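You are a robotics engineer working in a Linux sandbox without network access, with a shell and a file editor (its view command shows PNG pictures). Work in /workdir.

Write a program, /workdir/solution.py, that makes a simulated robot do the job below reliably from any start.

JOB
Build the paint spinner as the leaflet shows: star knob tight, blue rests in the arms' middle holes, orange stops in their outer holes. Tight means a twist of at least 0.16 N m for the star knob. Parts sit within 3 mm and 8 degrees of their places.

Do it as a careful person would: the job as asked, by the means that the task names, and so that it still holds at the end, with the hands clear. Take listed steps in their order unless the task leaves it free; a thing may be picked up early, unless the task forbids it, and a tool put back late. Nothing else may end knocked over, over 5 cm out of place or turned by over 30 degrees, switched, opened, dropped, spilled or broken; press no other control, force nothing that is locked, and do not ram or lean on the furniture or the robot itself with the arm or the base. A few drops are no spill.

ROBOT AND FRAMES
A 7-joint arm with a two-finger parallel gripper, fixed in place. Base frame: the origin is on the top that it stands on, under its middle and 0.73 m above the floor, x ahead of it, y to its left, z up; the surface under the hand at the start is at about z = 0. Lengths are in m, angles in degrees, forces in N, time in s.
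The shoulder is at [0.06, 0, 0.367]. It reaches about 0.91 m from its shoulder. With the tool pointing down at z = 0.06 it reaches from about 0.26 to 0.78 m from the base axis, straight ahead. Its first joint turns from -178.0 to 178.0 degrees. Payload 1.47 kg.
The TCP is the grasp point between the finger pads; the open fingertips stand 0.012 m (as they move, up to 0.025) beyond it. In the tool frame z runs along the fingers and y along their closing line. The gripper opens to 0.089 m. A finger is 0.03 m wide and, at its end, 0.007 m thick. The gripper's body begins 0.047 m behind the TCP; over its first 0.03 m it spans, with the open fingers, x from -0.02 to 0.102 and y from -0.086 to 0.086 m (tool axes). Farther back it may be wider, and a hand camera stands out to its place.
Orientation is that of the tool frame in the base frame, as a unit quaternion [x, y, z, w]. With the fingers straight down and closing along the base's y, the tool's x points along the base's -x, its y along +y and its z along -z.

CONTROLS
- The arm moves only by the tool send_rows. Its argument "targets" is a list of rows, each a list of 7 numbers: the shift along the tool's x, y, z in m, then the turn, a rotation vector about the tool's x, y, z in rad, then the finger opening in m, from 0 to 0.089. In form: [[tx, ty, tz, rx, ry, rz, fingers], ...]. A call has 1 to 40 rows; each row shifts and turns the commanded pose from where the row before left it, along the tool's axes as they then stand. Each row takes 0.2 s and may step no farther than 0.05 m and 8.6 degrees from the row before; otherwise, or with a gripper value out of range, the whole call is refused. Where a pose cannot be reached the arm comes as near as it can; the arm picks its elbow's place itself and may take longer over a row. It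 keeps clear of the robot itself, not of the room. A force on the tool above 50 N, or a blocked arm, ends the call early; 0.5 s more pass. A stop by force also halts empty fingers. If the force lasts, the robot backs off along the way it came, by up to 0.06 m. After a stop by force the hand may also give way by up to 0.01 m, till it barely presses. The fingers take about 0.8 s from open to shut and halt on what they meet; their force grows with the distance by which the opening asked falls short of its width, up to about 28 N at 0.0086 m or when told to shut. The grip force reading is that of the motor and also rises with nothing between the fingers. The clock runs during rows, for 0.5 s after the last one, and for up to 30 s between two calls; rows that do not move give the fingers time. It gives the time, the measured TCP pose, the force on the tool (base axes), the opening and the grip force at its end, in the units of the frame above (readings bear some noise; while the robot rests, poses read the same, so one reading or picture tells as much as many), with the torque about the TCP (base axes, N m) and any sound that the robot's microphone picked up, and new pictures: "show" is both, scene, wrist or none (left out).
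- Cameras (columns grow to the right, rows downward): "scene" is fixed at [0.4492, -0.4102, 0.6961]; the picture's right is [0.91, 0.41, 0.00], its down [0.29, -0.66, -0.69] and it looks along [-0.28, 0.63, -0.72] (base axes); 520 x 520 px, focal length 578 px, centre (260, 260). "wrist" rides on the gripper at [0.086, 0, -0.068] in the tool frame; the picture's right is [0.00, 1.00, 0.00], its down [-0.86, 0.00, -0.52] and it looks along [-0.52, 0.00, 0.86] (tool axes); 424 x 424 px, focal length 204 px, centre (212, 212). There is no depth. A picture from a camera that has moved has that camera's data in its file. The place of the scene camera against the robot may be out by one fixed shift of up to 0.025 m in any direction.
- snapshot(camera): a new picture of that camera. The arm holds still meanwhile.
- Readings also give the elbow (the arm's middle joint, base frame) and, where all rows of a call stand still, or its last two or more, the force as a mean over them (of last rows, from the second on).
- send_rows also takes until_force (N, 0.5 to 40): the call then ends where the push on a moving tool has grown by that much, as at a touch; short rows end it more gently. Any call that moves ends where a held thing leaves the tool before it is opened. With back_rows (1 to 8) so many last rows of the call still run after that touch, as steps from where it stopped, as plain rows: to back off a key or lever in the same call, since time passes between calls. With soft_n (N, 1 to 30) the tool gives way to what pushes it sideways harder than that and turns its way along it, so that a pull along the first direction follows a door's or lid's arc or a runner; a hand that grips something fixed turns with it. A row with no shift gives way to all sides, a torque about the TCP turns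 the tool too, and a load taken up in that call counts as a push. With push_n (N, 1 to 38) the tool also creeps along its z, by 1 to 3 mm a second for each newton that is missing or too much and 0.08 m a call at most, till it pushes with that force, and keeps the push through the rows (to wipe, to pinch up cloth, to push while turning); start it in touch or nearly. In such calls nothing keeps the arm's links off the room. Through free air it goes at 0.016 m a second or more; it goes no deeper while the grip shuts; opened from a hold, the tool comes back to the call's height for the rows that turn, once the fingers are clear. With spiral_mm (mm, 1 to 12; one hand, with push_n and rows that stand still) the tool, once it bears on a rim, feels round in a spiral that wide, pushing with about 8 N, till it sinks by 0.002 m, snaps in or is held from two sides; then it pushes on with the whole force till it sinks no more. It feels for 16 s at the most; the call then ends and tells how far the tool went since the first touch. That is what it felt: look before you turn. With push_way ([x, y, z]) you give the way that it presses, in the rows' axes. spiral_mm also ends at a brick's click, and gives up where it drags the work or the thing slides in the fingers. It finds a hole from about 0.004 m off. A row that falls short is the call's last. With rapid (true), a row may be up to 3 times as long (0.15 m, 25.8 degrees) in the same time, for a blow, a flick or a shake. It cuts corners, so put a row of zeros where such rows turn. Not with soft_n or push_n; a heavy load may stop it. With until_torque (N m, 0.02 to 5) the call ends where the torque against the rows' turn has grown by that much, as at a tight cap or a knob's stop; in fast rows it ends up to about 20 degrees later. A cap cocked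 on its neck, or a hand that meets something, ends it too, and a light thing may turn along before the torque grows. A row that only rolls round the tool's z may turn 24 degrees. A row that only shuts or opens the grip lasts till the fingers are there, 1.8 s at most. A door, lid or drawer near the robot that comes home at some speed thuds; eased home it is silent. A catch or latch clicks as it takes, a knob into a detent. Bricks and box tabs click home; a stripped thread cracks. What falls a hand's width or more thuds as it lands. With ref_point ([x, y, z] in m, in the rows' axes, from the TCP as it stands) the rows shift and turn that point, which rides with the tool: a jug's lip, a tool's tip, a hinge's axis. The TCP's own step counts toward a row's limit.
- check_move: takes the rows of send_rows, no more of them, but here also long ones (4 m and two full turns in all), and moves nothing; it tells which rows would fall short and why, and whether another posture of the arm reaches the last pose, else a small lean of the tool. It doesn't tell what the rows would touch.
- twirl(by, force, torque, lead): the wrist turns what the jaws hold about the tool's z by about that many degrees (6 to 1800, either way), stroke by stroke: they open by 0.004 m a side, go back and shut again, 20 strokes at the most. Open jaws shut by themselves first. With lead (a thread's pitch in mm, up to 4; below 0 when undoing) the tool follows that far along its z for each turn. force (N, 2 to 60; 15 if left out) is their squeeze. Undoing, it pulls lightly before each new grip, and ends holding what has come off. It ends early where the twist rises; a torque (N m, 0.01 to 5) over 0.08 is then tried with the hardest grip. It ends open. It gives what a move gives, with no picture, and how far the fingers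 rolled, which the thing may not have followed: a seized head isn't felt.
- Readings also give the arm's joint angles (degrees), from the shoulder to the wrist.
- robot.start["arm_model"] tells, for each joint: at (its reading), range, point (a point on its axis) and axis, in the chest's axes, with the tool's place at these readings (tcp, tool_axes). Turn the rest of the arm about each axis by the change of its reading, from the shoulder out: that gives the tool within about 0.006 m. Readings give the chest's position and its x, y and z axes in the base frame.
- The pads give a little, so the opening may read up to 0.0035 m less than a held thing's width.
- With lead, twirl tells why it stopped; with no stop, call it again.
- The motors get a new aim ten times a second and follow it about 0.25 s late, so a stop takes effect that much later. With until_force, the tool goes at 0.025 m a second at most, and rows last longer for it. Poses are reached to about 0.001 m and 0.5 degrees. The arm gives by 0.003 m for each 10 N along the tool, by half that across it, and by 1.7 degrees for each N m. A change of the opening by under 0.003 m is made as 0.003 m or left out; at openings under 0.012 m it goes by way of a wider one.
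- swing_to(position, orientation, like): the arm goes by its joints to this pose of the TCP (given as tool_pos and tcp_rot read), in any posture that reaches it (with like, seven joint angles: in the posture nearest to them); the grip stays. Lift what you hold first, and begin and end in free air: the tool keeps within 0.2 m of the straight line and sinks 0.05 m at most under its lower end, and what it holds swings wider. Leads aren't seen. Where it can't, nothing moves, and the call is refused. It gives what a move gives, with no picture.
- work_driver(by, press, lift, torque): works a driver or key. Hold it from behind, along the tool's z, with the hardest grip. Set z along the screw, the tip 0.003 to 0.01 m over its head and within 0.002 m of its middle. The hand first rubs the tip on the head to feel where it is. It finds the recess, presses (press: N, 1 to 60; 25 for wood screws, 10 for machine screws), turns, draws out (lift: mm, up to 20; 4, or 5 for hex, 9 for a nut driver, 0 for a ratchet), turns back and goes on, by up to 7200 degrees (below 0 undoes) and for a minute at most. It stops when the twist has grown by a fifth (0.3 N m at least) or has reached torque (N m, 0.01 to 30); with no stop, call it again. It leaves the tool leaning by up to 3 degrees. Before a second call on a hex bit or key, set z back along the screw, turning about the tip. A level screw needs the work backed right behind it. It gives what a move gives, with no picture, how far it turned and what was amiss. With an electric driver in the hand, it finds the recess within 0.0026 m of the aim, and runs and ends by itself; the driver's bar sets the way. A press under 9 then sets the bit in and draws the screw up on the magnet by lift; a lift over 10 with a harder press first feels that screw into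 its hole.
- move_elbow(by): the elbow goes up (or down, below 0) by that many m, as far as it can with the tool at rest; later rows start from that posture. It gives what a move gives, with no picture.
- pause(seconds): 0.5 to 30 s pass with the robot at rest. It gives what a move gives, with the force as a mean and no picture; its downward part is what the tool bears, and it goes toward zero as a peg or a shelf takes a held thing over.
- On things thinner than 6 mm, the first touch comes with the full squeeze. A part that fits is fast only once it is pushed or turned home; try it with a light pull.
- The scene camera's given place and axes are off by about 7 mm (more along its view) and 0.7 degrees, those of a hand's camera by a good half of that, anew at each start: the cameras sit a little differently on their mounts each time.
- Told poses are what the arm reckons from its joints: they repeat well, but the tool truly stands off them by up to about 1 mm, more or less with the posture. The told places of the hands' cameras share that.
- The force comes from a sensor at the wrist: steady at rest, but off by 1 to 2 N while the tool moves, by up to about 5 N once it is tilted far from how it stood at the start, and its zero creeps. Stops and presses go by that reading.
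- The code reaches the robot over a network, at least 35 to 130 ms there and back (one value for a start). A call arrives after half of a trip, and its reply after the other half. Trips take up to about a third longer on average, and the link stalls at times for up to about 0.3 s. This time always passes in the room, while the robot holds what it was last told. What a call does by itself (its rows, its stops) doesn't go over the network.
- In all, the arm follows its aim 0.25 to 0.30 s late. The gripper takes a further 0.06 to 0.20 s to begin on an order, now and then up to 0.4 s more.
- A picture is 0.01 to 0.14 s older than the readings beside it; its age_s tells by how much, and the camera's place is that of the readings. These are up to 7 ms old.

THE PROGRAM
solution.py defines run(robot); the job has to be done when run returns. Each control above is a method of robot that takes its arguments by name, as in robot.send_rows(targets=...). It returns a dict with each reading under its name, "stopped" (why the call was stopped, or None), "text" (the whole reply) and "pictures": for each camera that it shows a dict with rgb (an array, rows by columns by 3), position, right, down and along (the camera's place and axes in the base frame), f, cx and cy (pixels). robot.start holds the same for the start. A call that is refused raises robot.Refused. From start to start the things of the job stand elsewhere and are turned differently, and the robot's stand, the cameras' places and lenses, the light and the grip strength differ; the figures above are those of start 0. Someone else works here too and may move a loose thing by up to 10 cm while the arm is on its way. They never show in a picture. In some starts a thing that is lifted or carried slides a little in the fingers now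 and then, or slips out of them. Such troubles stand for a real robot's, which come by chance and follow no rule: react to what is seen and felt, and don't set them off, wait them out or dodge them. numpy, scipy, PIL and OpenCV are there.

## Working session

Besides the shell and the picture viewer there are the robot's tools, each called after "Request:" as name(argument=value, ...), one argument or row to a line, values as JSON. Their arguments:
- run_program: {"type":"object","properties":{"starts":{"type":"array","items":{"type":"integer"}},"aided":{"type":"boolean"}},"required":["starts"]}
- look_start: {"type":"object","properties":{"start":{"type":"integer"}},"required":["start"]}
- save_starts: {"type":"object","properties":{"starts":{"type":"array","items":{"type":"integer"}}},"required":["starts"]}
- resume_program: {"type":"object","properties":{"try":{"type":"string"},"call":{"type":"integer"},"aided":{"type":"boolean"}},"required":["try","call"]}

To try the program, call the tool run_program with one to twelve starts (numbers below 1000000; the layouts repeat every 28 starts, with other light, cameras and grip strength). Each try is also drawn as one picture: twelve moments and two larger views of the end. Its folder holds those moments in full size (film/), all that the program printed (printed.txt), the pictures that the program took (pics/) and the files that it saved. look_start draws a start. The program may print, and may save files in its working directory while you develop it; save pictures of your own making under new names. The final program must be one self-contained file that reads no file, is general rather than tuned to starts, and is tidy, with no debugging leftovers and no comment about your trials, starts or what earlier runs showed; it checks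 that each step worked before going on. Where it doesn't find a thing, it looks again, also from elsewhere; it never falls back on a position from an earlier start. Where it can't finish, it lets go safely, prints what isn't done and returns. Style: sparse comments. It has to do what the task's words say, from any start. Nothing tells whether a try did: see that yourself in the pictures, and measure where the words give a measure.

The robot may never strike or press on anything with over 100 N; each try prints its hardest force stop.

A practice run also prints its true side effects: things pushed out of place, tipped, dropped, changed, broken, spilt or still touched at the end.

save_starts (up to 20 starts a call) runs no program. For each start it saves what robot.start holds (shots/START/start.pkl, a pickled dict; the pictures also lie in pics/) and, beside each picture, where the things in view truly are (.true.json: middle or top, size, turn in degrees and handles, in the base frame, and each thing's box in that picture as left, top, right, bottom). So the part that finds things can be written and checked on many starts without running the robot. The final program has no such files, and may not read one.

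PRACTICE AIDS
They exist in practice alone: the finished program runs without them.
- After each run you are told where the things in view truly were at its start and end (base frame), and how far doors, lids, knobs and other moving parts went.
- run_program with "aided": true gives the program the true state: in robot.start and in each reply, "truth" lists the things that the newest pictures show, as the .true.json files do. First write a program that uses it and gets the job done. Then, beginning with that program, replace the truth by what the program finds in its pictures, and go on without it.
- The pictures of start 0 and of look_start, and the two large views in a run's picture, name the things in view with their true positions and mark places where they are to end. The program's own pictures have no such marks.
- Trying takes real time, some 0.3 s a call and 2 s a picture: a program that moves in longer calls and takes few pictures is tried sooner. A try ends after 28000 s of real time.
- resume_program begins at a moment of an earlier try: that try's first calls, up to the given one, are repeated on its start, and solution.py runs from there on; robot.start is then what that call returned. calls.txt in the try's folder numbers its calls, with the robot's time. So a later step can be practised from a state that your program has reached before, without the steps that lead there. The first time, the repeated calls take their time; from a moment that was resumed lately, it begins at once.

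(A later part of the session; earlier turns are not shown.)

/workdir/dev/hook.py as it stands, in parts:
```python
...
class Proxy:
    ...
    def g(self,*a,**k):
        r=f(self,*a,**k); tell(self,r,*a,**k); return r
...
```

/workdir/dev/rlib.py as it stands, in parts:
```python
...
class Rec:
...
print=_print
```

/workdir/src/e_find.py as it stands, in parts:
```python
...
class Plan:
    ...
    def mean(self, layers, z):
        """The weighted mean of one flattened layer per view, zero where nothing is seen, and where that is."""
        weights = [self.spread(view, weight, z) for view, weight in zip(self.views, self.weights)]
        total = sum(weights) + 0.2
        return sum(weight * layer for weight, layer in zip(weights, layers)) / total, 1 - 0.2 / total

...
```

```bash
cd /workdir && cat dev/rlib.py dev/vlib.py; cat dev/t66.py; sed -n 1,400p runs/043_start87/log.txt | awk '/\[41[0-9] |\[4[2-9][0-9] |\[5[0-2][0-9] /' | cut -c1-220
```

```text
exec(open('dev/vlib.py').read())
_tp=true_pose
exec(compile(open('dev/hook.py').read(),'dev/hook.py','exec'))
class Rec:
    def __init__(s,name):
        d=pickle.load(open(f'runs/{name}/rec.pkl','rb')); s.log,s.states,s.start=d['log'],d['states'],d['start']
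    def reply(s,n):
        r=s.log[n-1][2]
        if isinstance(r,dict) and r.get('pictures'): r={**r,'pictures':{c:{**p,'rgb':cv2.imdecode(p['rgb'],1)} for c,p in r['pictures'].items()}}
        return r
    def last(s,n): return ([s.start]+[r for _,_,r in s.log[:n] if isinstance(r,dict) and 'tool_pos' in r])[-1]
    def snaps(s,a=0,b=None): return [i+1 for i,(n,_,_) in enumerate(s.log) if n=='snapshot' and a<=i+1<=(b or 1e9)]
    def bench(s,n):
        """builder in the state of the last step at or before call n, with a robot that replays from there"""
        k=max(k for k in s.states if k<=n); rec=s
        class Robot:
            class Refused(Exception): pass
            start={**s.last(k),'pictures':s.start['pictures']}; n=k
            def __getattr__(r,name):
                def call(**kw):
                    r.n+=1
                    if r.n>len(rec.log) or rec.log[r.n-1][0]!=name: print('diverged',r.n,name); raise KeyboardInterrupt
                    if isinstance(rec.log[r.n-1][2],str): raise r.Refused(rec.log[r.n-1][2])
                    return rec.reply(r.n)
                return call
        p=Proxy(Robot()); p.n=k; b=Builder(p); restore(b,s.states[k]); return b
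    def view(s,n,b):
        l=s.last(n); return View(s.reply(n)['pictures']['wrist'],pose(l['tool_pos'],Rotation.from_quat(l['tcp_rot']).as_rotvec()),l['width'],b.mount,b.balance)
    def truth(s,n,shape,near):
        return _tp(min((t for t in s.log[n-1][2]['truth'] if KIND.get(t['name']) is shape),key=lambda t:norm(np.array(t['centre'])-near)))
print=_print
import glob,pickle,time,sys,os,warnings
for _f in sorted(glob.glob('src/*.py')): exec(compile(open(_f).read(),_f,'exec'))
from PIL import Image, ImageDraw
np.set_printoptions(precision=2,suppress=True,linewidth=200)
MOUNTS=pickle.load(open('dev/mounts_c.pkl','rb')) if os.path.exists('dev/mounts_c.pkl') else {}
SETS=sorted(glob.glob('runs/00[89]_start*/data.pkl'),key=lambda f:int(f.split('start')[1].split('/')[0]))
def sno(f): return int(f.split('start')[1].split('/')[0])
KIND={'spinner foot':FOOT,'thrust bearing':BEARING,'spinner hub':HUB,'spinner arm':ARM,'star knob':KNOB,'blue canvas rest':REST,'orange canvas stop':STOP,'spinner parts board':PARTS_BOARD,'peg board':PEG_BOARD}
def true_pose(t):
    sh=KIND[t['name']]; yaw=rad(t['yaw']+(90 if 'board' in t['name'] else 30 if 'knob' in t['name'] else 0))
    return pose(t['centre'],Z*yaw)@spin(X,rad(t['tilt']))@pose(-sh.middle)
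def load(f,mount=None,bal=None):
    d=pickle.load(open(f,'rb')); m=(MOUNTS.get(f,CAMERA) if mount is None else mount).copy()
    if bal is None: bal=grey_balance([s['pic'] for s in d['shots'][:8]]) if 'grey_balance' in globals() else np.ones(3)
    for s in d['shots']: s['view']=View(s['pic'],s['T'],s['w'],m,bal)
    d['mount']=m; return d
def overlay(view,items,blockers=(),size=280,half=None,gamma=0.7):
    sh,T=items[0]; c=carry(T,sh.middle[None]); uv=view.pixels(c)[0][0]; z=carry(inverse(view.camera),c)[0,2]
    r=half or max(sh.radius*2,sh.height)*0.8/z*204; k=size/2/r
    A=np.array([[k,0,size/2-k*uv[0]],[0,k,size/2-k*uv[1]]])
    im=cv2.warpAffine(view.fine,A,(size,size),flags=cv2.INTER_CUBIC); im=np.ascontiguousarray((np.clip(im/255,0,1)**gamma*255).astype('u1'))
    for sh,T in items:
        m=Match(sh,T[None],view,list(blockers),2); s=m.support*np.exp(-(m.offset/1.2)**2)
        for p,q in zip(m.uv@A[:,:2].T+A[:,2],s): cv2.circle(im,(int(p[0]*8),int(p[1]*8)),8,(0,255,0) if q>0.3 else (255,0,255),-1,shift=3)
    return im
def sheet(tiles,cols=6,name='pics/m.png'):
    h,w=tiles[0].shape[:2]; W=Image.new('RGB',(w*cols,h*((len(tiles)+cols-1)//cols)))
    for k,t in enumerate(tiles): W.paste(Image.fromarray(t),(k%cols*w,k//cols*h))
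    W.save(name)
import pickle,glob,re,numpy as np,collections
exec(open('dev/rlib.py').read())
rows=[]; ok=collections.Counter()
for f in sorted(glob.glob('runs/0[34]*_start*/log.txt')):
    if '040_' in f: continue
    held=None; R=None
    for l in open(f):
        m=re.search(r'  grasp (.*?) tool',l)
        if m: held=m[1]
        m=re.match(r'\[(\d+) .*  lower (\w+) (\S+)',l)
        if m:
            ok[held,m[2]]+=1
            if m[2]=='False' and held in('blue rest','orange stop'):
                if R is None:
                    try: R=Rec(f.split('/')[1])
                    except Exception: break
                n=int(m[1]); r,p=R.log[n-1][2],R.last(n-1)
                if R.log[n-1][1].get('until_force')==2.5:
                    rows.append((f.split('/')[1][:3]+f.split('start')[1][:2],held[:4],float(m[3]),round(r['contact_force'][2]-p['contact_force'][2],1),round(np.hypot(*r['tool_pos'][:2]),2)))
print(sorted(ok.items()))
for k in sorted({r[0] for r in rows}): print(k,[r[1:] for r in rows if r[0]==k][:9])
[411 766s]  confirm err [1.  1.2 0.6] tilt 0/0 true [ 196. -653.   34.]
[416 774s]  grasp orange stop tool az -63 lean -0 side -0 grip [-0.1 -0.  49.4] pitch 0.0 w 0.016
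[423 782s]  in hand 0.32 err [ 0.   1.5 -0.3] tilt 2/0 tool az -89 lean 0 side 0 grip [-1.4  0.  49.8] pitch 1.6 w 0.016
[423 782s]  spinner 1 True err [0.1 0.9 0.4] tilt 0/0|err [0.7 0.7 0.9] tilt 178/0 yaw 89.6|err [0.6 1.2 0.9] tilt 2/0 yaw -0.1
[430 791s]  lower False 6.6 [0.5, 0.8, 2.2] [-0.  0.  0.]
[436 797s]  in hand 0.30 err [ 0.5  1.9 -0.2] tilt 0/2 tool az -89 lean 1 side -1 grip [-1.7 -0.  50. ] pitch 1.7 w 0.016
[436 797s]  spinner 1 True err [-0.   1.   0.3] tilt 0/0|err [0.4 0.  0.7] tilt 177/0 yaw 89.7|err [0.2 0.6 0.6] tilt 2/0 yaw -0.4
[444 807s]  lower False 6.1 [0.6, 1.5, 2.2] [-0.  0.  0.]
[450 813s]  in hand 0.34 err [ 0.2  2.2 -0.2] tilt 0/2 tool az -89 lean 2 side -1 grip [-1.8 -0.  50.2] pitch 1.7 w 0.016
[450 813s]  spinner 1 True err [0.1 0.8 0.3] tilt 0/0|err [ 0.5 -0.1  0.9] tilt 176/0 yaw -89.5|err [0.3 0.6 0.6] tilt 1/0 yaw 0.5
[457 822s]  lower False 5.2 [0.8, 0.4, 1.3] [-0.   1.8  0. ]
[463 828s]  in hand 0.32 err [ 0.1  1.8 -1. ] tilt 0/2 tool az -89 lean 2 side -1 grip [-1.8  0.  50.2] pitch 1.5 w 0.016
[463 828s]  spinner 1 True err [0.1 0.6 0.6] tilt 0/0|err [0.5 0.1 0.9] tilt 176/0 yaw -89.3|err [0.3 0.5 0.8] tilt 1/0 yaw 0.7
[466 834s]  lower False 6.9 [0.9, 0.5, 2.5] [ 0.  -1.8 -0. ]
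[472 840s]  in hand 0.30 err [ 0.4  1.5 -0.2] tilt 0/2 tool az -90 lean 2 side -1 grip [-1.9 -0.1 50.3] pitch 1.5 w 0.016
[472 840s]  spinner 1 True err [0.3 0.9 0.5] tilt 0/0|err [0.5 0.1 1. ] tilt 177/0 yaw -89.6|err [0.4 0.8 0.6] tilt 1/0 yaw 0.3
[479 850s]  lower False 6.5 [0.6, 1.2, 2.0] [-1.8 -0.   0. ]
[485 855s]  in hand 0.32 err [ 1.   1.9 -0.6] tilt 0/2 tool az -90 lean 1 side -0 grip [-2.  -0.1 50.4] pitch 1.4 w 0.016
[485 855s]  spinner 1 True err [0.1 1.  0.5] tilt 0/0|err [0.4 0.2 1. ] tilt 177/0 yaw 89.3|err [0.3 0.9 0.7] tilt 0/0 yaw -0.5
[492 865s]  lower False 6.7 [0.7, 0.4, 2.8] [1.8 0.  0. ]
[503 882s]  put down tool az -34 lean 1 side -1 grip [-2.  -0.1 50.4] pitch 1.4 w 0.0245
[507 890s]  identify orange stop 2 0.59 err [-0.2  0.9  0.6] tilt 0/0 true [ 292. -665.   34.]
[511 894s]  confirm err [-0.1  1.1  0.5] tilt 0/0 true [ 292. -665.   34.]
[519 904s]  grasp orange stop tool az -53 lean 0 side 0 grip [-0.4  0.  48.7] pitch 0.0 w 0.0155
[525 913s]  in hand 0.37 err [0.4 1.3 0.5] tilt 2/0 tool az -89 lean 0 side 0 grip [-1.9 -0.2 49.1] pitch 2.2 w 0.0155
[525 913s]  spinner 1 True err [0.6 1.1 0.4] tilt 0/0|err [0.9 0.3 0.8] tilt 177/0 yaw -89.6|err [0.7 1.  0.6] tilt 0/0 yaw 0.6
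```

```bash
cd /workdir && cat src/c_shapes.py && sed -n 1,266p src/b_robot.py
```

```text
# ---------------------------------------------------------------- the things' shapes

def circle(sides):
    return heading(np.arange(sides) * 2 * np.pi / sides)[:, :2] / np.cos(np.pi / sides) ** 0.7


def rectangle(a, b):
    return np.array([(a, b), (-a, b), (-a, -b), (a, -b)])


def loft(outline, profile, T=np.eye(4), spacing=0.003):
    """Edge samples of an outline that is scaled and raised by each (scale, z) of the profile.

    A sample holds its point, the stretch of edge it stands for, and the normals of the two faces there.
    """
    rings = np.array([np.c_[outline * scale, np.full(len(outline), z)] for scale, z in profile])
    beside = np.roll(rings, -1, 1)
    faces = unit(np.cross(beside[1:] - rings[:-1], rings[1:] - beside[:-1]))
    widening, rise = np.diff(profile, axis=0).T
    faces[rise == 0] = -np.sign(widening[rise == 0, None, None]) * Z
    edges = np.concatenate([np.stack([rings[1:-1], beside[1:-1], faces[:-1], faces[1:]], 2),
                            np.stack([rings[:-1], rings[1:], np.roll(faces, 1, 1), faces], 2)])
    samples = []
    for start, end, one, other in edges.reshape(-1, 4, 3):
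        count = max(1, round(norm(end - start) / spacing))
        if one @ other < 0.9999:
            samples += [(start + (end - start) * (i + 0.5) / count, (end - start) / count, one, other)
                        for i in range(count)]
    samples = np.array(samples) @ T[:3, :3].T
    samples[:, 0] += T[:3, 3]
    return samples


def prism(outline, z0, z1, **options):
    return loft(outline, [(0, z0), (1, z0), (1, z1), (0, z1)], **options)


def mouth(radius, z, way, x=0.0):
    """The rim of a hole that opens upward (way 1) or downward (way -1)."""
    rim = loft(circle(16), [(radius * 1.1, z), (radius, z), (radius, z - way * 1e-5)][::way], pose((x, 0, 0)))
    return rim[norm(rim[:, 1]) > 1e-4]


class Shape:
    """A kind of thing: its colour, its edges for the pictures, and its solids for hiding and collisions."""

    def __init__(self, name, colour, solids, *edges, turns=0):
        self.name, self.colour, self.solids, self.turns = name, colour, solids, turns
        self.points, self.stretch, self.one, self.other = np.concatenate(edges).transpose(1, 0, 2)
        self.sharp = (self.one * self.other).sum(1) < np.cos(rad(28))
        self.height = self.points[:, 2].max()
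        self.radius = norm(self.points[:, :2]).max()
        self.middle = Z * self.height / 2
        self.balls = np.array([[*solid.T[:3, 3], np.hypot(solid.half[0], solid.half[2])] for solid in solids[:2]])


def make_hub():
    post = np.r_[[(0.0143, 0.0143)], 0.0275 * heading(rad(np.linspace(31.3, 58.7, 4)))[:, :2]]
    quarters = [spin(Z, k * np.pi / 2) for k in range(4)]
    body = prism(circle(48) * 0.0275, 0, 0.022)
    body = body[(body[:, 0, 2] < 0.0219) | (np.abs(body[:, 0, :2]).min(1) < 0.0143)]
    posts = np.concatenate([prism(post, 0.022, 0.031, T=T) for T in quarters])
    posts = posts[(posts[:, 0, 2] > 0.0221) | (norm(posts[:, 0, :2]) < 0.027)]
    solids = [cylinder(0.0275, 0, 0.022)]
    solids += [box((0.0143, 0.0143, 0.021), (0.0205, 0.0205, 0.031)).moved(T) for T in quarters]
    return Shape("hub", "metal", solids, body, posts, mouth(0.0063, 0.022, 1), mouth(0.0063, 0, -1), turns=4)


def make_arm():
    """With its notch up."""
    side = np.array([(0.125, 0), (0.125, 0.014), (0.0145, 0.014), (0.0145, 0.007)])
    side = np.r_[side, side[::-1] * (-1, 1)]
    body = prism(side, -0.014, 0.014, T=spin(X, np.pi / 2), spacing=0.005)
    holes = [mouth(0.0041, z, way, sign * x) for x in HOLES for sign in (1, -1) for z, way in ((0.014, 1), (0, -1))]
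    solids = [box((-0.125, -0.014, 0), (0.125, 0.014, 0.007)), box((0.0145, -0.014, 0), (0.125, 0.014, 0.014)),
              box((-0.125, -0.014, 0), (-0.0145, 0.014, 0.014))]
    return Shape("arm", "wood", solids, body, mouth(0.0063, 0.007, 1), mouth(0.0063, 0, -1), *holes, turns=2)


def make_knob():
    angle = np.arange(48) * np.pi / 24
    star = heading(angle)[:, :2] * (0.0155 + 0.0034 * ((1 + np.cos(6 * angle)) / 2) ** 1.3)[:, None]
    return Shape("star knob", "dark", [cylinder(0.0105, 0, 0.012), cylinder(0.0163, 0.0125, 0.0243)],
                 loft(circle(24), [(0, 0), (0.0105, 0), (0.0105, 0.0115), (0.012, 0.0115)]), mouth(0.004, 0, -1),
                 loft(star, [(0.8, 0.0115), (1, 0.0133), (1, 0.0217), (0.85, 0.0243), (0, 0.0243)]), turns=6)


def make_peg(name, colour, solids, top):
    profile = [(0, 0), (0.003, 0), (0.004, 0.001), (0.004, PIN), (top[0][0], PIN), *top, (0, top[-1][1])]
    return Shape(name, colour, [cylinder(0.004, 0, PIN + 0.001), *solids], loft(circle(24), profile))


HOLES, PIN = (0.05, 0.08, 0.11), 0.012
FOOT = Shape("foot", "dark", [cylinder(0.08, 0, 0.01), cylinder(0.0195, 0, 0.026), cylinder(0.006, 0, 0.073),
                              cylinder(0.004, 0, 0.086)],
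             loft(circle(64), [(0, 0), (0.08, 0), (0.08, 0.01), (0, 0.01)]),
             loft(circle(24), [(0.03, 0.01), (0.0215, 0.01), (0.019, 0.026), (0.006, 0.026), (0.006, 0.072),
                               (0.004, 0.074), (0.004, 0.085), (0.003, 0.086), (0, 0.086)]))
BEARING = Shape("bearing", "metal", [cylinder(0.017, 0, 0.01)],
                prism(circle(36) * 0.017, 0, 0.01), mouth(0.0062, 0.01, 1), mouth(0.0062, 0, -1))
HUB, ARM, KNOB = make_hub(), make_arm(), make_knob()
ARM_OVER = pose(2 * ARM.middle, X * np.pi)
ARM.balls = balls((-0.112, 0, 0.007), (0.112, 0, 0.007), 0.016, 13)
REST = make_peg("blue rest", "blue",
                [cylinder(0.011, PIN, 0.0253), cylinder(0.007, PIN, 0.029), cylinder(0.003, PIN, 0.034)],
                [(0.011, 0.0253), (0.003, 0.034)])
STOP = make_peg("orange stop", "orange", [cylinder(0.008, PIN, 0.048)], [(0.0079, 0.047), (0.0068, 0.048)])
PARTS_BOARD = Shape("parts board", "green", [box((-0.14, -0.095, 0), (0.14, 0.095, 0.008))],
                    prism(rectangle(0.14, 0.095), 0, 0.008, spacing=0.008), turns=2)
PEG_BOARD = Shape("peg board", "board", [box((-0.103, -0.055, 0), (0.103, 0.055, 0.008)),
                                         box((-0.088, -0.04, 0), (0.088, 0.04, 0.022))],
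                  prism(rectangle(0.103, 0.055), 0, 0.008, spacing=0.008),
                  prism(rectangle(0.088, 0.04), 0.008, 0.022, spacing=0.008), turns=2)
LEAFLET_WIDTH, LEAFLET_TOP, LEAFLET_SLOPE = 0.42, 0.268, rad(60)
LEANING = spin(Y, -LEAFLET_SLOPE)
LEAFLET = Shape("leaflet", "metal", [],
                prism(rectangle(0.149, LEAFLET_WIDTH / 2), -0.002, 0, T=LEANING @ pose(X * 0.154), spacing=0.008))
GROUNDED = (FOOT, PARTS_BOARD, PEG_BOARD)
STUD_TOP = 0.086
SEAT = {BEARING: 0.026, HUB: 0.036, ARM: 0.058, KNOB: 0.073, REST: 0.06, STOP: 0.06}  # the underside's height, mounted


# ---------------------------------------------------------------- the robot's own shape

JOINT_POINTS = np.array([[0.06, 0, 0.367], [0.06, 0, 0.367], [0.06, 0, 0.66], [0.1125, 0, 0.66],
                         [0.035, 0, 1.0025], [0.035, 0, 1.0025], [-0.041, 0, 1.0995]])
JOINT_AXES = (2, 1, 2, 1, 2, 1, 2)
JOINT_LOW = rad([-170, -112, -170, 30, -170, -90, -168])
JOINT_HIGH = rad([170, 114, 170, 179.5, 170, 125, 168])
FLANGE_TO_TCP = pose((0, 0, 0.1498), Z * np.pi)
SHOULDER = JOINT_POINTS[0] * (1, 1, 0)
LINKS = {2: balls((0, 0, -0.1), (0.045, 0, 0), 0.056, 3),
         4: np.r_[balls((0, 0, -0.27), (0, 0, -0.07), 0.052, 5), [[0, 0, 0, 0.058]]],
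         6: balls((0, 0, -0.11), (0, 0, 0), 0.042, 4)}
PLATE = box((-0.132, -0.13, 0.064), (0.149, 0.222, 0.101))
STAND = [PLATE, cylinder(0.135, 0, 0.07), cylinder(0.064, 0.1, 0.42, x=0.06), cylinder(0.03, 0.1, 1.2, -0.092, 0.17)]
TABLE = box((-2, -2, -1), (2, 2, 0))
CAMERA = pose((0.0865, 0, -0.0678), Y * rad(-31.1)) @ spin(Z, np.pi / 2)
OPEN = 0.088


def fingertip(opening):
    """How far the fingertips stand beyond the TCP; they swing forward as they close."""
    return np.sqrt(0.055 ** 2 - (opening / 2 - 0.009) ** 2) - 0.030


def finger_balls(opening):
    tip, parts = fingertip(opening), []
    for side in (-1, 1):
        for back, radius in ((0.0015, 0.0015), (0.0035, 0.0035), (0.011, 0.004), (0.021, 0.006), (0.033, 0.007)):
            y, x = side * (opening / 2 + max(radius, 0.003)), 0.0155 - radius
            parts.append(balls((-x, y, tip - back), (x, y, tip - back), radius, 4 if back < 0.02 else 3))
    return np.concatenate(parts)


def hand_balls(opening):
    tip = fingertip(opening)
    parts = [balls((0, 0, -0.125), (0, 0, -0.1), (0.045, 0.036), 2),
             balls((-0.042, 0, -0.125), (-0.042, 0, -0.105), 0.02, 2),
             balls((0.05, 0, -0.125), (0.07, 0, -0.1), 0.012, 2), [[0.09, 0, -0.077, 0.025]]]
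    for side in (-1, 1):
        parts += [balls((0, side * 0.029, -0.105), (0, side * 0.029, -0.072), (0.03, 0.026), 2),
                  balls((0, side * (opening / 2 + 0.012), tip - 0.046), (0, side * (opening / 2 + 0.027), tip - 0.064),
                        (0.012, 0.015), 2),
                  [[0, side * (opening / 4 + 0.042), tip - 0.085, 0.013]]]
    return np.concatenate(parts)


def hand_solids(opening):
    tip, solids = fingertip(opening), [box((-0.024, -0.056, -0.15), (0.024, 0.056, -0.047))]
    segments = ((0.0155, 0.008, 0, 0.02), (0.0155, 0.014, 0.012, 0.042), (0.014, 0.04, 0.04, 0.08))
    for side in (-1, 1):
        for wide, thick, ahead, behind in segments:
            low, high = sorted((side * opening / 2, side * (opening / 2 + thick)))
            solids.append(box((-wide, low, tip - behind), (wide, high, tip - ahead)))
    return solids


def link_frames(q):
    """Frames of the seven links for postures (n, 7)."""
    frames, T = [], np.eye(4)
    cos, sin = np.cos(q), np.sin(q)
    for i, axis in enumerate(JOINT_AXES):
        step = np.tile(np.eye(4), (len(q), 1, 1))
        a, b = (0, 1) if axis == 2 else (2, 0)
        step[:, a, a] = step[:, b, b] = cos[:, i]
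        step[:, b, a], step[:, a, b] = sin[:, i], -sin[:, i]
        step[:, :3, 3] = JOINT_POINTS[i] - (JOINT_POINTS[i - 1] if i else 0)
        T = T @ step
        frames.append(T)
    return frames


def tool_pose(q):
    return link_frames(q)[-1] @ FLANGE_TO_TCP


def link_balls(q):
    frames = link_frames(q)
    return np.concatenate([carry_balls(frames[i], spheres) for i, spheres in LINKS.items()], 1)


def postures(goals, seed=None):
    """Elbow-up postures for tool poses (n, 4, 4), and whether each is reached."""
    if seed is None:
        swing = bearing_of(goals[:, :3, 3] - 0.25 * goals[:, :3, 2] - SHOULDER)
        q = np.tile([0, 0.2, 0, 2.3, 0, 0.7, 0], (len(goals), 1))
        q[:, 0] = swing
        q[:, 6] = wrap(swing - bearing_of(goals[:, :3, 1]) - np.pi / 2)
    else:
        q = np.array(np.broadcast_to(seed, (len(goals), 7)))
    rounds = 30 if seed is None else 12
    for k in range(rounds):
        frames = link_frames(q)
        T = frames[-1] @ FLANGE_TO_TCP
        miss = np.c_[goals[:, :3, 3] - T[:, :3, 3], 0.3 * turn_of(goals @ np.swapaxes(T, 1, 2))]
        axes = np.stack([f[:, :3, a] for f, a in zip(frames, JOINT_AXES)], 1)
        levers = T[:, None, :3, 3] - np.stack([f[:, :3, 3] for f in frames], 1)
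        Jt = np.concatenate([np.cross(axes, levers), 0.3 * axes], 2)
        J = np.swapaxes(Jt, 1, 2)
        pull = -q * (0, 0, 0.5, 0, 0.15, 0, 0) * (seed is None and k < rounds - 5)
        rest = miss[..., None] - J @ pull[..., None]
        step = pull + (Jt @ np.linalg.solve(J @ Jt + 1e-4 * np.eye(6), rest))[..., 0]
        q += step * np.minimum(1, 0.4 / (np.abs(step).max(1, keepdims=True) + 1e-9))
        if seed is None:
            q[:, 6] = wrap(q[:, 6])
        q[:, :6] = np.clip(q[:, :6], JOINT_LOW[:6], JOINT_HIGH[:6])
    return q, (norm(miss) < 5e-4) & (np.abs(q[:, 6]) < JOINT_HIGH[6])


def strain(q):
    """A cost that grows toward the joints' ends and with a twisted elbow or wrist."""
    near = np.maximum(0, 1 - np.minimum(q - JOINT_LOW, JOINT_HIGH - q) / rad([20, 20, 20, 6, 20, 20, 45]))
    return (near ** 2).sum(-1) + q ** 2 @ (0, 0, 0.4, 0, 0.15, 0, 0.03)


def pointing_down(at, azimuth, lean=0.0):
    """Tool poses with the camera toward the azimuth; a positive lean lifts the camera's side."""
    return pose(at, np.asarray(azimuth, float)[..., None] * Z) @ spin(X, np.pi) @ spin(Y, lean)


# ---------------------------------------------------------------- moving

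class Arm:
    """Moves the robot; `room` is a function that lists the solids to keep clear of."""

    def __init__(self, robot, room):
        self.robot, self.room = robot, room
        self.order = OPEN
        self.load = np.zeros((0, 4))
        self.note(robot.start)

    def note(self, reply):
        self.reply = reply
        self.T = pose(reply["tool_pos"], Rotation.from_quat(reply["tcp_rot"]).as_rotvec())
        self.q = rad(reply["joint angles"])
        self.opening = reply["width"]
        return reply

    def rows_to(self, goal, start=None, stride=0.045):
        start = self.T if start is None else start
        shift, turn = goal[:3, 3] - start[:3, 3], turn_of(inverse(start) @ goal)
        count = int(max(1, np.ceil(norm(shift) / stride), np.ceil(norm(turn) / rad(8))))
        return [[*((start @ pose(turn=turn * i / count))[:3, :3].T @ shift / count).tolist(),
                 *(turn / count).tolist(), self.order] for i in range(count)]

    def send(self, rows, **options):
        return self.note(self.robot.send_rows(targets=rows, **options))

    def line(self, goal, stride=0.045, **options):
        """A straight move; returns why it stopped early, or None."""
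        return self.send(self.rows_to(goal, stride=stride)[:40], **options)["stopped"]

    def miss(self, goal):
        return norm(goal[:3, 3] - self.T[:3, 3]) + 0.03 * norm(turn_of(inverse(self.T) @ goal))

    def rows_through(self, goals):
        return [row for start, goal in zip([self.T, *goals], goals) for row in self.rows_to(goal, start)][:40]

    def can_follow(self, goals):
        return "would fall short" not in self.robot.check_move(targets=self.rows_through(goals))["text"]

    def fingers(self, opening):
        self.order = float(np.clip(opening, 0, OPEN))
        self.send([[0, 0, 0, 0, 0, 0, self.order]])

    def gaps(self, q, opening=None, load=None, solids=None):
        """Least gap of arm, hand and load to the room, for each posture."""
        opening = self.opening if opening is None else opening
        solids = STAND + [TABLE] + (self.room() if solids is None else solids)
        hand = np.concatenate([finger_balls(opening), hand_balls(opening), self.load if load is None else load])
        return np.minimum(clearance(carry_balls(tool_pose(q), hand), solids), clearance(link_balls(q), solids))

    def free_way(self, a, b, margin):
        count = int(np.abs(b - a).max() / rad(2.5)) + 2
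        gaps = self.gaps(np.linspace(a, b, count))
        ramp = np.linspace(0, 0.003 * count, count)
        return np.all(gaps >= np.minimum(margin, np.minimum(gaps[0] + ramp, gaps[-1] + ramp[::-1])) - 0.002)

    def route(self, goal, margin, refused=()):
        """The shortest chain of clear joint moves to the goal that has no leg like a refused one."""
        nodes = [self.q, goal]
        for q in (self.q, goal):
            T = tool_pose(q[None])[0]
            inward = unit((SHOULDER - T[:3, 3]) * (1, 1, 0))
            ways = np.array([Z * 0.05, Z * 0.12, Z * 0.22, Z * 0.12 + inward * 0.1, -T[:3, 2] * 0.08])
            above, reached = postures(shifted(np.tile(T, (len(ways), 1, 1)), ways), q)
            nodes += list(above[reached]) + [np.r_[q[0], rad([-18, 0, 125, 0, 74]), q[6]]]
        queue, done = [(0.0, [0])], set()
        while queue:
            cost, path = heapq.heappop(queue)
            if path[-1] in done or (len(path) > 1 and not self.free_way(nodes[path[-2]], nodes[path[-1]], margin)):
                continue
            if path[-1] == 1:
                return [nodes[i] for i in path[1:]]
            done.add(path[-1])
            for i in set(range(len(nodes))) - done:
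                leg = np.array([nodes[path[-1]], nodes[i]])
                if all(norm(leg - other).sum() > 0.4 * norm(other[1] - other[0]) for other in refused):
                    heapq.heappush(queue, (cost + 0.5 + norm(leg[1] - leg[0]), path + [i]))
        return None

    def swing(self, goal):
        """One joint move; tells whether the robot took it."""
        for q in np.linspace(self.q, goal, int(abs(goal - self.q)[0] / rad(100)) + 2)[1:]:
            T = tool_pose(q[None])[0]
            try:
                self.note(self.robot.swing_to(position=T[:3, 3].tolist(), like=np.degrees(q).tolist(),
                                              orientation=Rotation.from_matrix(T[:3, :3]).as_quat().tolist()))
            except self.robot.Refused:
                return False
            if self.reply["stopped"] or self.miss(T) > 0.01:
                raise Moved(f"the arm stopped on its way: {self.reply['stopped']}")
        return True

    def trace(self, goal):
        """Takes the tool along a joint move's way by rows; tells whether it arrived."""
        way = tool_pose(np.linspace(self.q, goal, int(np.abs(goal - self.q).sum() / rad(8)) + 2)[1:])
        for stretch in np.split(way, np.arange(13, len(way), 13)):
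            if not self.can_follow(stretch):
                return False
            if self.send(self.rows_through(stretch))["stopped"]:
                raise Moved(f"the arm stopped on its way: {self.reply['stopped']}")
        return self.miss(way[-1]) < 0.01

    def travel(self, goal):
        """Goes to a posture through free air; tells whether there was a way."""
        refused = []
        while len(refused) < 4 and (route := self.route(goal, 0.025, refused) or self.route(goal, 0.012, refused)):
            barred = next((q for q in route if not self.swing(q)), None)
            if barred is None:
                return True
            refused.append(np.array([self.q, barred]))
            if self.trace(barred) and barred is goal:
                return True
        return False

    def go(self, goal, stride=0.03):
        """A short straight move through free air that must arrive."""
        for _ in range(2):
            stopped = self.line(goal, stride)
            if stopped:
                raise Trouble(f"the arm stopped on its way: {stopped}")
            if self.miss(goal) < 0.008:
                return
        raise Trouble("the arm fell short")

    def settle(self, goal, within):
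        for _ in range(4):
            if norm(goal[:3, 3] - self.T[:3, 3]) > within:
                self.go(goal)

    def twirl(self, by, **options):
        """Starts with the last joint off its middle, so that the strokes keep away from its ends."""
        self.line(self.T @ spin(Z, np.sign(by) * rad(45) - self.q[6]))
        reply = self.note(self.robot.twirl(by=by, lead=np.sign(by) * 1.25, **options))
        self.order = min(self.opening, OPEN)
        return reply["stopped"] or ""

    def feel(self, goal, stride, force, **options):
        """A slow straight move that ends at a touch; tells whether it touched."""
        for _ in range(int(norm(goal[:3, 3] - self.T[:3, 3]) / (36 * stride))):
            part = shifted(self.T, unit(goal[:3, 3] - self.T[:3, 3]) * 36 * stride)
            if self.line(part, stride, until_force=force, **options):
                return True
        return bool(self.line(goal, stride, until_force=force, **options))
```

```bash
cd /workdir && export OMP_NUM_THREADS=1 && cat > dev/t73.py <<'E'
exec(open('dev/rlib.py').read())
R=Rec('043_start87')
for n in list(range(423,432))+list(range(451,458))+list(range(525,535)):
    name,k,r=R.log[n-1]
    if isinstance(r,dict) and 'tool_pos' in r:
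        t=np.array(k.get('targets',[[0]*7]))
        print(n,name,len(t),(t[:,:3].sum(0)*1000),{a:b for a,b in k.items() if a!='targets'},np.array(r['tool_pos'])*1000,r['contact_force'],r['ft_torque'],(r['stopped'] or '')[:30])
    elif name=='snapshot':
        print(n,[(t['name'],np.array(t['centre'])*1000,t['tilt'],t['yaw']) for t in r['truth'] if t['name'] in('spinner arm','orange canvas stop','spinner foot') and t['centre'][2]>0.04])
E
python3 dev/t73.py; cat dev/mk.sh
```

```text
423 [('spinner foot', array([ 290., -430.,   43.]), 0, -90.0), ('spinner arm', array([ 290., -430.,   65.]), 0, -89.0), ('spinner arm', array([ 290., -430.,   65.]), 180, 1.0), ('orange canvas stop', array([ 289., -321.,  121.]), 0, -124.0), ('orange canvas stop', array([ 291., -540.,   84.]), 0, -31.0)]
424 send_rows 5 [-1.7  0.7 17.3] {'until_force': 4} [ 287.7 -319.2  129. ] [0.5, 0.5, 0.9] [-0.06, 0.06, 0.0] 
425 send_rows 1 [-0.4 -0.5 -0.2] {} [ 288.2 -318.   129.1] [0.3, 0.6, 0.8] [-0.08, 0.04, 0.0] 
426 send_rows 1 [ 0.8  0.  -0.1] {} [ 288.7 -319.7  129.3] [0.5, 0.6, 0.8] [-0.07, 0.06, 0.0] 
427 send_rows 1 [-0.9  0.5  0.1] {} [ 288.3 -317.9  129. ] [0.6, 0.5, 1.0] [-0.07, 0.07, 0.0] 
428 send_rows 1 [ 0.9  0.1 -0.2] {} [ 287.9 -319.   129.1] [0.7, 0.4, 0.8] [-0.04, 0.1, 0.01] 
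429 send_rows 14 [-0.7 -0.1 19.9] {'until_force': 2.5} [ 288.1 -318.7  117.1] [0.5, 0.9, 1.8] [-0.03, 0.06, 0.0] stopped in row 11: the force o
430 send_rows 6 [-0.2  0.   7.9] {'until_force': 2.5} [ 288.3 -318.6  116.8] [0.5, 0.8, 2.2] [-0.04, 0.06, 0.0] stopped in row 3: the force on
431 send_rows 4 [  1.   -0.4 -30.4] {} [ 288.2 -318.9  147.2] [0.7, 0.4, 1.1] [-0.05, 0.09, -0.01] 
451 send_rows 5 [-1.7  0.3 17.4] {'until_force': 4} [ 287.9 -318.   130.2] [0.7, 0.4, 1.0] [-0.04, 0.08, 0.0] 
452 send_rows 1 [-0.1 -0.5  0.7] {} [ 288.9 -318.2  129.1] [1.3, 0.4, 1.0] [-0.06, 0.17, -0.01] 
453 send_rows 1 [-0.2  0.5 -0.4] {} [ 288.3 -317.7  129. ] [0.5, 0.6, 1.1] [-0.07, 0.07, 0.0] 
454 send_rows 1 [ 0.3 -0.1 -0.5] {} [ 288.3 -317.7  129.7] [0.8, 0.5, 1.0] [-0.07, 0.09, 0.0] 
455 send_rows 1 [ 0.3 -0.1  0.2] {} [ 288.4 -317.9  129.7] [0.6, 0.6, 1.1] [-0.08, 0.09, 0.0] 
456 send_rows 14 [-0.6  0.3 20.2] {'until_force': 2.5} [ 288.8 -318.1  116.3] [0.9, 1.1, 1.9] [-0.02, 0.12, -0.01] stopped in row 12: the force o
457 send_rows 5 [-0.3  0.5  6.7] {'until_force': 2.5} [ 288.7 -318.2  115.7] [0.8, 0.4, 1.3] [-0.05, 0.11, 0.0] stopped in row 3: the force on
525 [('spinner foot', array([ 290., -430.,   43.]), 0, -90.0), ('spinner arm', array([ 290., -430.,   65.]), 0, -90.0), ('spinner arm', array([ 290., -430.,   65.]), 180, 0.0), ('orange canvas stop', array([ 289., -320.,  120.]), 0, -133.0), ('orange canvas stop', array([ 291., -540.,   84.]), 0, -29.0)]
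526 send_rows 5 [-1.  -0.1 17. ] {'until_force': 4} [ 289.1 -319.6  128.5] [0.6, 0.3, 1.2] [-0.04, 0.07, -0.01] 
527 send_rows 1 [-0.7 -0.3 -0.1] {} [ 289.3 -318.4  128.5] [0.5, 0.0, 1.0] [0.02, 0.06, -0.01] 
528 send_rows 1 [ 0.5 -0.1 -0. ] {} [ 290.3 -319.2  128.4] [0.7, 0.1, 0.8] [-0.01, 0.09, 0.0] 
529 send_rows 1 [-0.3  0.9 -0.1] {} [ 288.9 -318.7  129.2] [0.7, 0.2, 1.0] [-0.01, 0.09, -0.01] 
530 send_rows 1 [ 0.2 -0.5  0.7] {} [ 289.8 -319.4  128. ] [0.7, 0.2, 1.0] [-0.02, 0.09, -0.01] 
531 send_rows 13 [-1.2  0.4 19.4] {'until_force': 2.5} [ 289.  -318.3  115.4] [0.6, 0.3, 0.8] [-0.04, 0.08, -0.01] stopped in row 10: the force o
532 send_rows 5 [ 0.4 -0.4  6.9] {'until_force': 2.5} [ 289.4 -318.6  108.7] [0.5, 2.7, 1.3] [0.11, 0.07, 0.0] 
533 send_rows 1 [0. 0. 0.] {} [ 290.1 -319.4  108.9] [0.7, 0.1, 1.1] [-0.01, 0.09, 0.0] 
534 send_rows 4 [  1.4  -0.2 -32. ] {} [ 289.5 -319.1  141.1] [0.4, 0.3, 1.6] [-0.02, 0.05, -0.01] 
#!/bin/bash
# dev build: mk.sh [extra python line]
cd /workdir; cat src/*.py dev/hook.py > solution.py; echo "$1" >> solution.py; python3 -c "import ast;ast.parse(open('solution.py').read())"
```

```bash
cd /workdir && cat > dev/probe1.py <<'E'
import numpy as np
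def run(robot):
    def show(tag,r):
        s=robot.snapshot(camera='wrist')
        print(tag,np.round(np.array(r['tool_pos'])*1000,1),r['contact_force'],r['ft_torque'],(r.get('stopped') or '')[:20],[(t['name'][-4:],np.round(np.array(t['centre'])*1000,1).tolist(),t['tilt'],t['yaw']) for t in s['truth'] if t['name'] in('spinner arm','orange canvas stop','spinner foot') and t['centre'][2]>0.04 and t['centre'][1]>-0.5])
    r=robot.pause(seconds=0.5); show('start',r)
    for f in (2.5,3.5,5,7):
        r=robot.send_rows(targets=[[0,0,0.0012,0,0,0,0]]*5,until_force=f); r2=robot.pause(seconds=0.5); r2['stopped']=r['stopped']; show(f,r2)
        if r['tool_pos'][2]<0.111: break
E
cp dev/probe1.py solution.py
```

```text
(no output)
```

Request:
resume_program(
  try="043_start87",
  call=430,
  aided=true,
)

```text
start 87: the program ran to its end; ended at 806 s after 14 calls; force stops 0; side effects: sp stop0 is still touched; picture: runs/044_start87/film.png
truly, at the start (base frame, m): spinner foot middle [0.29, -0.43, 0.043], turned -90.0 degrees; thrust bearing middle [0.217, -0.221, 0.013], turned -94.0 degrees; spinner hub middle [0.297, -0.224, 0.024], turned -94.0 degrees; spinner arm middle [0.316, -0.102, 0.015], turned -4.0 degrees; spinner arm middle [0.312, -0.158, 0.015], turned -4.0 degrees; blue canvas rest middle [0.087, -0.602, 0.011], turned 84.0 degrees; blue canvas rest middle [0.25, -0.609, 0.027], turned -97.0 degrees; blue canvas rest middle [0.298, -0.615, 0.027], turned -97.0 degrees; blue canvas rest middle [0.345, -0.621, 0.027], turned -97.0 degrees; orange canvas stop middle [0.196, -0.653, 0.034], turned -97.0 degrees; orange canvas stop middle [0.244, -0.659, 0.034], turned -97.0 degrees; orange canvas stop middle [0.291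, -0.665, 0.034], turned -97.0 degrees; orange canvas stop middle [0.408, -0.615, 0.008], turned -92.0 degrees; star knob middle [0.404, -0.268, 0.02], turned 59.0 degrees
truly, at the end (base frame, m): spinner foot middle [0.29, -0.43, 0.043], turned -90.0 degrees; spinner hub middle [0.29, -0.43, 0.052], turned -90.0 degrees; spinner arm middle [0.29, -0.43, 0.065], turned -89.0 degrees; spinner arm middle [0.29, -0.43, 0.065], turned 1.0 degrees; blue canvas rest middle [0.291, -0.51, 0.077], turned -177.0 degrees; blue canvas rest middle [0.21, -0.431, 0.077], turned -18.0 degrees; blue canvas rest middle [0.37, -0.429, 0.077], turned -24.0 degrees; blue canvas rest middle [0.289, -0.351, 0.077], turned -122.0 degrees; orange canvas stop middle [0.289, -0.321, 0.097], turned -123.0 degrees; orange canvas stop middle [0.244, -0.658, 0.034], turned -97.0 degrees; orange canvas stop middle [0.292, -0.664, 0.034], turned -97.0 degrees; orange canvas stop middle [0.292, -0.54, 0.084], turned -31.0 degrees; star knob middle [0.29, -0.43, 0.085], turned 33.0 degrees; spinner parts board middle [0.311, -0.17, 0.004], turned -94.0 degrees; spinner leaflet middle [0.581, -0.349, 0.133], turned -87.0 degrees; peg board middle [0.271, -0.636, 0.011], turned -97.0 degrees
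start [ 288.3 -319.1  146.8] [0.4, 0.6, 0.8] [-0.08, 0.04, 0.0]  [('foot', [290.0, -430.0, 43.0], 0, -90.0), (' arm', [290.0, -430.0, 65.0], 0, -89.0), (' arm', [290.0, -430.0, 65.0], 180, 1.0), ('stop', [289.0, -321.0, 122.0], 2, -123.0)]
2.5 [ 288.7 -319.4  141. ] [0.6, 0.4, 0.9] [-0.05, 0.06, 0.0]  [('foot', [290.0, -430.0, 43.0], 0, -90.0), (' arm', [290.0, -430.0, 65.0], 0, -89.0), (' arm', [290.0, -430.0, 65.0], 180, 1.0), ('stop', [289.0, -321.0, 116.0], 2, -123.0)]
3.5 [ 288.6 -319.4  134.6] [0.7, 0.7, 1.2] [-0.08, 0.08, 0.0]  [('foot', [290.0, -430.0, 43.0], 0, -90.0), (' arm', [290.0, -430.0, 65.0], 0, -89.0), (' arm', [290.0, -430.0, 65.0], 180, 1.0), ('stop', [289.0, -321.0, 110.0], 2, -123.0)]
5 [ 288.4 -319.5  128.2] [0.5, 0.5, 1.0] [-0.06, 0.05, 0.0]  [('foot', [290.0, -430.0, 43.0], 0, -90.0), (' arm', [290.0, -430.0, 65.0], 0, -89.0), (' arm', [290.0, -430.0, 65.0], 180, 1.0), ('stop', [288.0, -321.0, 104.0], 2, -123.0)]
7 [ 288.5 -319.7  122.5] [0.6, 0.6, 1.1] [-0.08, 0.08, -0.01]  [('foot', [290.0, -430.0, 43.0], 0, -90.0), (' arm', [290.0, -430.0, 65.0], 0, -89.0), (' arm', [290.0, -430.0, 65.0], 180, 1.0), ('stop', [289.0, -321.0, 97.0], 2, -123.0)]
```

Request:
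resume_program(
  try="043_start87",
  call=429,
  aided=true,
)

```text
start 87: the program ran to its end; ended at 803 s after 14 calls; force stops 0; side effects: sp stop0 is still touched; picture: runs/045_start87/film.png
truly, at the start (base frame, m): spinner foot middle [0.29, -0.43, 0.043], turned -90.0 degrees; thrust bearing middle [0.217, -0.221, 0.013], turned -94.0 degrees; spinner hub middle [0.297, -0.224, 0.024], turned -94.0 degrees; spinner arm middle [0.316, -0.102, 0.015], turned -4.0 degrees; spinner arm middle [0.312, -0.158, 0.015], turned -4.0 degrees; blue canvas rest middle [0.087, -0.602, 0.011], turned 84.0 degrees; blue canvas rest middle [0.25, -0.609, 0.027], turned -97.0 degrees; blue canvas rest middle [0.298, -0.615, 0.027], turned -97.0 degrees; blue canvas rest middle [0.345, -0.621, 0.027], turned -97.0 degrees; orange canvas stop middle [0.196, -0.653, 0.034], turned -97.0 degrees; orange canvas stop middle [0.244, -0.659, 0.034], turned -97.0 degrees; orange canvas stop middle [0.291, -0.665, 0.034], turned -97.0 degrees; orange canvas stop middle [0.408, -0.615, 0.008], turned -92.0 degrees; star knob middle [0.404, -0.268, 0.02], turned 59.0 degrees
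truly, at the end (base frame, m): spinner foot middle [0.29, -0.43, 0.043], turned -90.0 degrees; spinner hub middle [0.29, -0.43, 0.052], turned -90.0 degrees; spinner arm middle [0.29, -0.431, 0.065], turned -89.0 degrees; spinner arm middle [0.29, -0.43, 0.065], turned 1.0 degrees; blue canvas rest middle [0.29, -0.51, 0.077], turned -178.0 degrees; blue canvas rest middle [0.21, -0.431, 0.077], turned -18.0 degrees; blue canvas rest middle [0.37, -0.43, 0.077], turned -24.0 degrees; blue canvas rest middle [0.289, -0.351, 0.077], turned -122.0 degrees; orange canvas stop middle [0.288, -0.321, 0.089], turned -123.0 degrees; orange canvas stop middle [0.244, -0.658, 0.034], turned -97.0 degrees; orange canvas stop middle [0.292, -0.664, 0.034], turned -97.0 degrees; orange canvas stop middle [0.291, -0.54, 0.084], turned -30.0 degrees; star knob middle [0.29, -0.43, 0.085], turned 33.0 degrees; spinner parts board middle [0.311, -0.17, 0.004], turned -94.0 degrees; spinner leaflet middle [0.581, -0.349, 0.133], turned -87.0 degrees; peg board middle [0.271, -0.636, 0.011], turned -97.0 degrees
start [ 288.  -318.8  116.2] [0.6, 1.3, 2.2] [-0.01, 0.07, 0.0]  [('foot', [290.0, -430.0, 43.0], 0, -90.0), (' arm', [290.0, -430.0, 66.0], 3, -89.0), (' arm', [290.0, -430.0, 66.0], 178, 0.0), ('stop', [288.0, -320.0, 91.0], 1, -123.0)]
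2.5 [ 287.8 -318.7  115.9] [0.6, 1.4, 2.2] [-0.03, 0.08, 0.0] stopped in row 3: th [('foot', [290.0, -430.0, 43.0], 0, -90.0), (' arm', [290.0, -430.0, 66.0], 3, -89.0), (' arm', [290.0, -430.0, 66.0], 178, 0.0), ('stop', [288.0, -320.0, 91.0], 1, -123.0)]
3.5 [ 287.8 -319.2  116. ] [0.6, 2.4, 2.1] [0.01, 0.08, 0.0] stopped in row 3: th [('foot', [290.0, -430.0, 43.0], 0, -90.0), (' arm', [290.0, -430.0, 66.0], 3, -89.0), (' arm', [290.0, -430.0, 66.0], 178, 0.0), ('stop', [288.0, -321.0, 91.0], 1, -123.0)]
5 [ 288.6 -318.9  115.4] [0.6, 1.3, 3.4] [-0.03, 0.08, -0.01] stopped in row 4: th [('foot', [290.0, -430.0, 43.0], 0, -90.0), (' arm', [290.0, -430.0, 66.0], 3, -90.0), (' arm', [290.0, -430.0, 66.0], 178, 0.0), ('stop', [289.0, -320.0, 91.0], 1, -123.0)]
7 [ 287.7 -319.3  114.4] [0.5, 1.3, 0.7] [-0.02, 0.08, 0.0] stopped in row 5: th [('foot', [290.0, -430.0, 43.0], 0, -90.0), (' arm', [290.0, -431.0, 65.0], 0, -89.0), (' arm', [290.0, -430.0, 65.0], 180, 1.0), ('stop', [288.0, -321.0, 89.0], 1, -123.0)]
```

```bash
cd /workdir && cat > dev/t74.py <<'E'
import glob,re,numpy as np
np.set_printoptions(precision=2,suppress=True)
rows=[]
def vec(s): return np.array([float(x) for x in s.split()])
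for f in sorted(glob.glob('runs/04[123]_start*/log.txt')):
    held=None
    for l in open(f):
        m=re.search(r'  grasp (.*?) tool',l)
        if m: held=m[1]; k=0
        m=re.search(r'in hand (\S+) err \[(.*?)\] tilt (\d+)/(\d+) tool az (\S+) lean (\S+) side (\S+) grip \[(.*?)\] pitch (\S+)',l)
        if m: e=vec(m[2]); az=np.radians(float(m[5])); lean=float(m[6]); g=vec(m[8]); pitch=float(m[9]); tt=float(m[4])
        m=re.search(r'spinner 1 True err \[(.*?)\].*?\|err \[(.*?)\].*?\|err \[(.*?)\]',l)
        if m: s=(vec(m[2])+vec(m[3]))/2
        m=re.match(r'\[(\d+) .*  lower (\w+) (\S+)',l)
        if m and held in('blue rest','orange stop'):
            d=e-s; x=np.array([np.cos(az),np.sin(az),0]); y=np.array([-np.sin(az),np.cos(az),0])
            rows.append((held=='orange stop',k,m[2]=='True',d@x,d@y,lean,g[0],pitch,tt,float(m[3]),int(f.split('start')[1].split('/')[0]))); k+=1
r=np.array(rows,float)
for st in (0,1):
    for ok in (1,0):
        q=r[(r[:,0]==st)&(r[:,1]==0)&(r[:,2]==ok)]
        print(st,ok,len(q),q[:,3:9].mean(0),q[:,3:9].std(0))
print(r[(r[:,2]==0)])
E
python3 dev/t74.py
```

```text
0 1 122 [ 0.07  0.08  1.37 -0.07  1.26  0.35] [ 0.53  0.47 23.72  9.87 23.66  0.51]
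0 0 8 [-0.25  0.22 -3.75  2.38 -3.59  0.38] [0.63 0.35 6.5  5.16 6.82 0.48]
1 1 119 [ 0.11 -0.11 -0.5  -0.04 -0.01  0.22] [ 0.58  0.52 16.61  7.47 16.58  0.47]
1 0 10 [ -0.35   0.14 -10.5    3.99  -9.77   0.2 ] [ 1.07  0.51 22.3   9.34 22.73  0.4 ]
[[  0.     0.     0.    -0.14  -0.26 -15.    10.5  -15.4    0.     8.7
   70.  ]
 [  0.     0.     0.    -0.83   0.32   0.    -0.8    0.6    0.     5.9
   70.  ]
 [  0.     1.     0.    -0.4   -0.02   1.    -1.1    0.4    1.     5.5
   70.  ]
 [  0.     2.     0.    -1.48   0.33   1.    -1.3    0.1    1.     8.2
   70.  ]
 [  0.     3.     0.    -1.03   0.26   0.    -1.4   -0.1    2.     8.3
   70.  ]
 [  0.     4.     0.    -1.05  -0.28  -0.    -1.5   -0.1    2.     7.8
   70.  ]
 [  0.     5.     0.    -1.12   0.5   -0.    -1.5   -0.3    2.     9.7
   70.  ]
 [  0.     0.     0.    -0.26   0.3    0.    -1.1    0.3    1.     7.7
   72.  ]
 [  0.     1.     0.    -0.8    0.02   1.    -1.3    0.2    1.     7.1
   72.  ]
 [  0.     0.     0.    -0.11   0.55  -0.    -0.8    0.5    1.     8.3
   72.  ]
 [  1.     0.     0.    -1.4    0.    -0.    -0.6    0.5    0.     6.9
   76.  ]
 [  0.     0.     0.    -0.19   0.3   -0.    -0.9    0.6    1.     8.7
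   77.  ]
 [  0.     1.     0.    -0.32  -0.25   1.    -1.1    0.5    1.     7.4
   77.  ]
 [  0.     2.     0.    -0.83  -0.48   1.    -1.2    0.5    1.     6.8
   77.  ]
 [  0.     3.     0.    -0.6    0.99   0.    -1.2    0.3    0.     9.3
   77.  ]
 [  0.     4.     0.    -1.2   -0.75   0.    -1.3    0.2    0.     8.3
   77.  ]
 [  0.     5.     0.    -1.42  -0.63   0.    -1.3    0.2    0.     7.1
   77.  ]
 [  1.     0.     0.     0.66   0.73  -0.    -0.6    1.2    0.     6.8
   77.  ]
 [  0.     0.     0.    -0.56   0.62   0.    -0.3    0.1    0.     8.1
   78.  ]
 [  1.     0.     0.     0.06   0.58  -0.    -0.6    0.3    0.     5.1
   78.  ]
 [  1.     0.     0.     1.76   0.39   0.    -0.2    1.2    0.     7.2
   77.  ]
 [  1.     0.     0.    -1.05   0.04 -15.     6.9  -14.7    0.     5.5
   79.  ]
 [  1.     1.     0.    -0.5   -0.1  -15.     6.9  -14.7    1.     5.3
   79.  ]
 [  0.     0.     0.    -1.11   0.39 -15.    12.   -15.4    0.     7.7
   82.  ]
 [  1.     0.     0.    -2.1    0.34 -75.    30.7  -75.6    0.     6.
   82.  ]
 [  1.     1.     0.    -2.97   0.08 -76.    30.5  -74.5    3.     6.
   82.  ]
 [  1.     0.     0.     0.54   0.87   0.    -0.5    0.8    0.     6.2
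   84.  ]
 [  1.     0.     0.    -0.56  -0.64   0.    -1.4    1.6    0.     6.6
   87.  ]
 [  1.     1.     0.    -1.6    0.23   1.    -1.7    1.7    2.     6.1
   87.  ]
 [  1.     2.     0.    -1.95  -0.17   2.    -1.8    1.7    2.     5.2
   87.  ]
 [  1.     3.     0.    -1.51  -0.27   2.    -1.8    1.5    2.     6.9
   87.  ]
 [  1.     4.     0.    -1.05  -0.05   2.    -1.9    1.5    2.     6.5
   87.  ]
 [  1.     5.     0.    -1.35   0.65   1.    -2.     1.4    2.     6.7
   87.  ]
 [  0.     0.     0.     1.17  -0.43   0.     0.4    0.     0.     7.4
   96.  ]
 [  1.     0.     0.    -0.43  -0.54 -15.     6.1  -13.6    1.     5.8
   96.  ]
 [  1.     1.     0.    -0.65  -0.25 -13.     6.   -13.6    1.     5.4
   96.  ]
 [  1.     0.     0.    -0.95  -0.4   -0.     0.1    0.6    1.     5.5
   97.  ]
 [  1.     1.     0.    -0.22   0.32   1.     0.1    0.9    1.     5.1
   97.  ]]
```

```bash
cd /workdir && cat > dev/probe1.py <<'E'
import numpy as np
def run(robot):
    def show(tag,r):
        s=robot.snapshot(camera='wrist')
        print(tag,np.round(np.array(r['tool_pos'])*1000,1),r['contact_force'],(r.get('stopped') or '')[:20],[(t['name'][-4:],np.round(np.array(t['centre'])*1000,1).tolist(),t['tilt'],t['yaw']) for t in s['truth'] if t['name'] in('spinner arm','orange canvas stop','spinner foot') and t['centre'][2]>0.04 and t['centre'][1]>-0.5])
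    robot.send_rows(targets=[[0,0,-0.005,0,0,0,0]]*2+[[-0.008,0,0,0,0,0,0]])
    r=robot.send_rows(targets=[[0,0,0.0015,0,0,0,0]]*10,until_force=2.5); show('start',r)
    for f in (4,6,8,11):
        r=robot.send_rows(targets=[[0,0,0.0015,0,0,0,0]]*5,until_force=f); show(f,r)
E
cp dev/probe1.py solution.py
```

```text
(no output)
```

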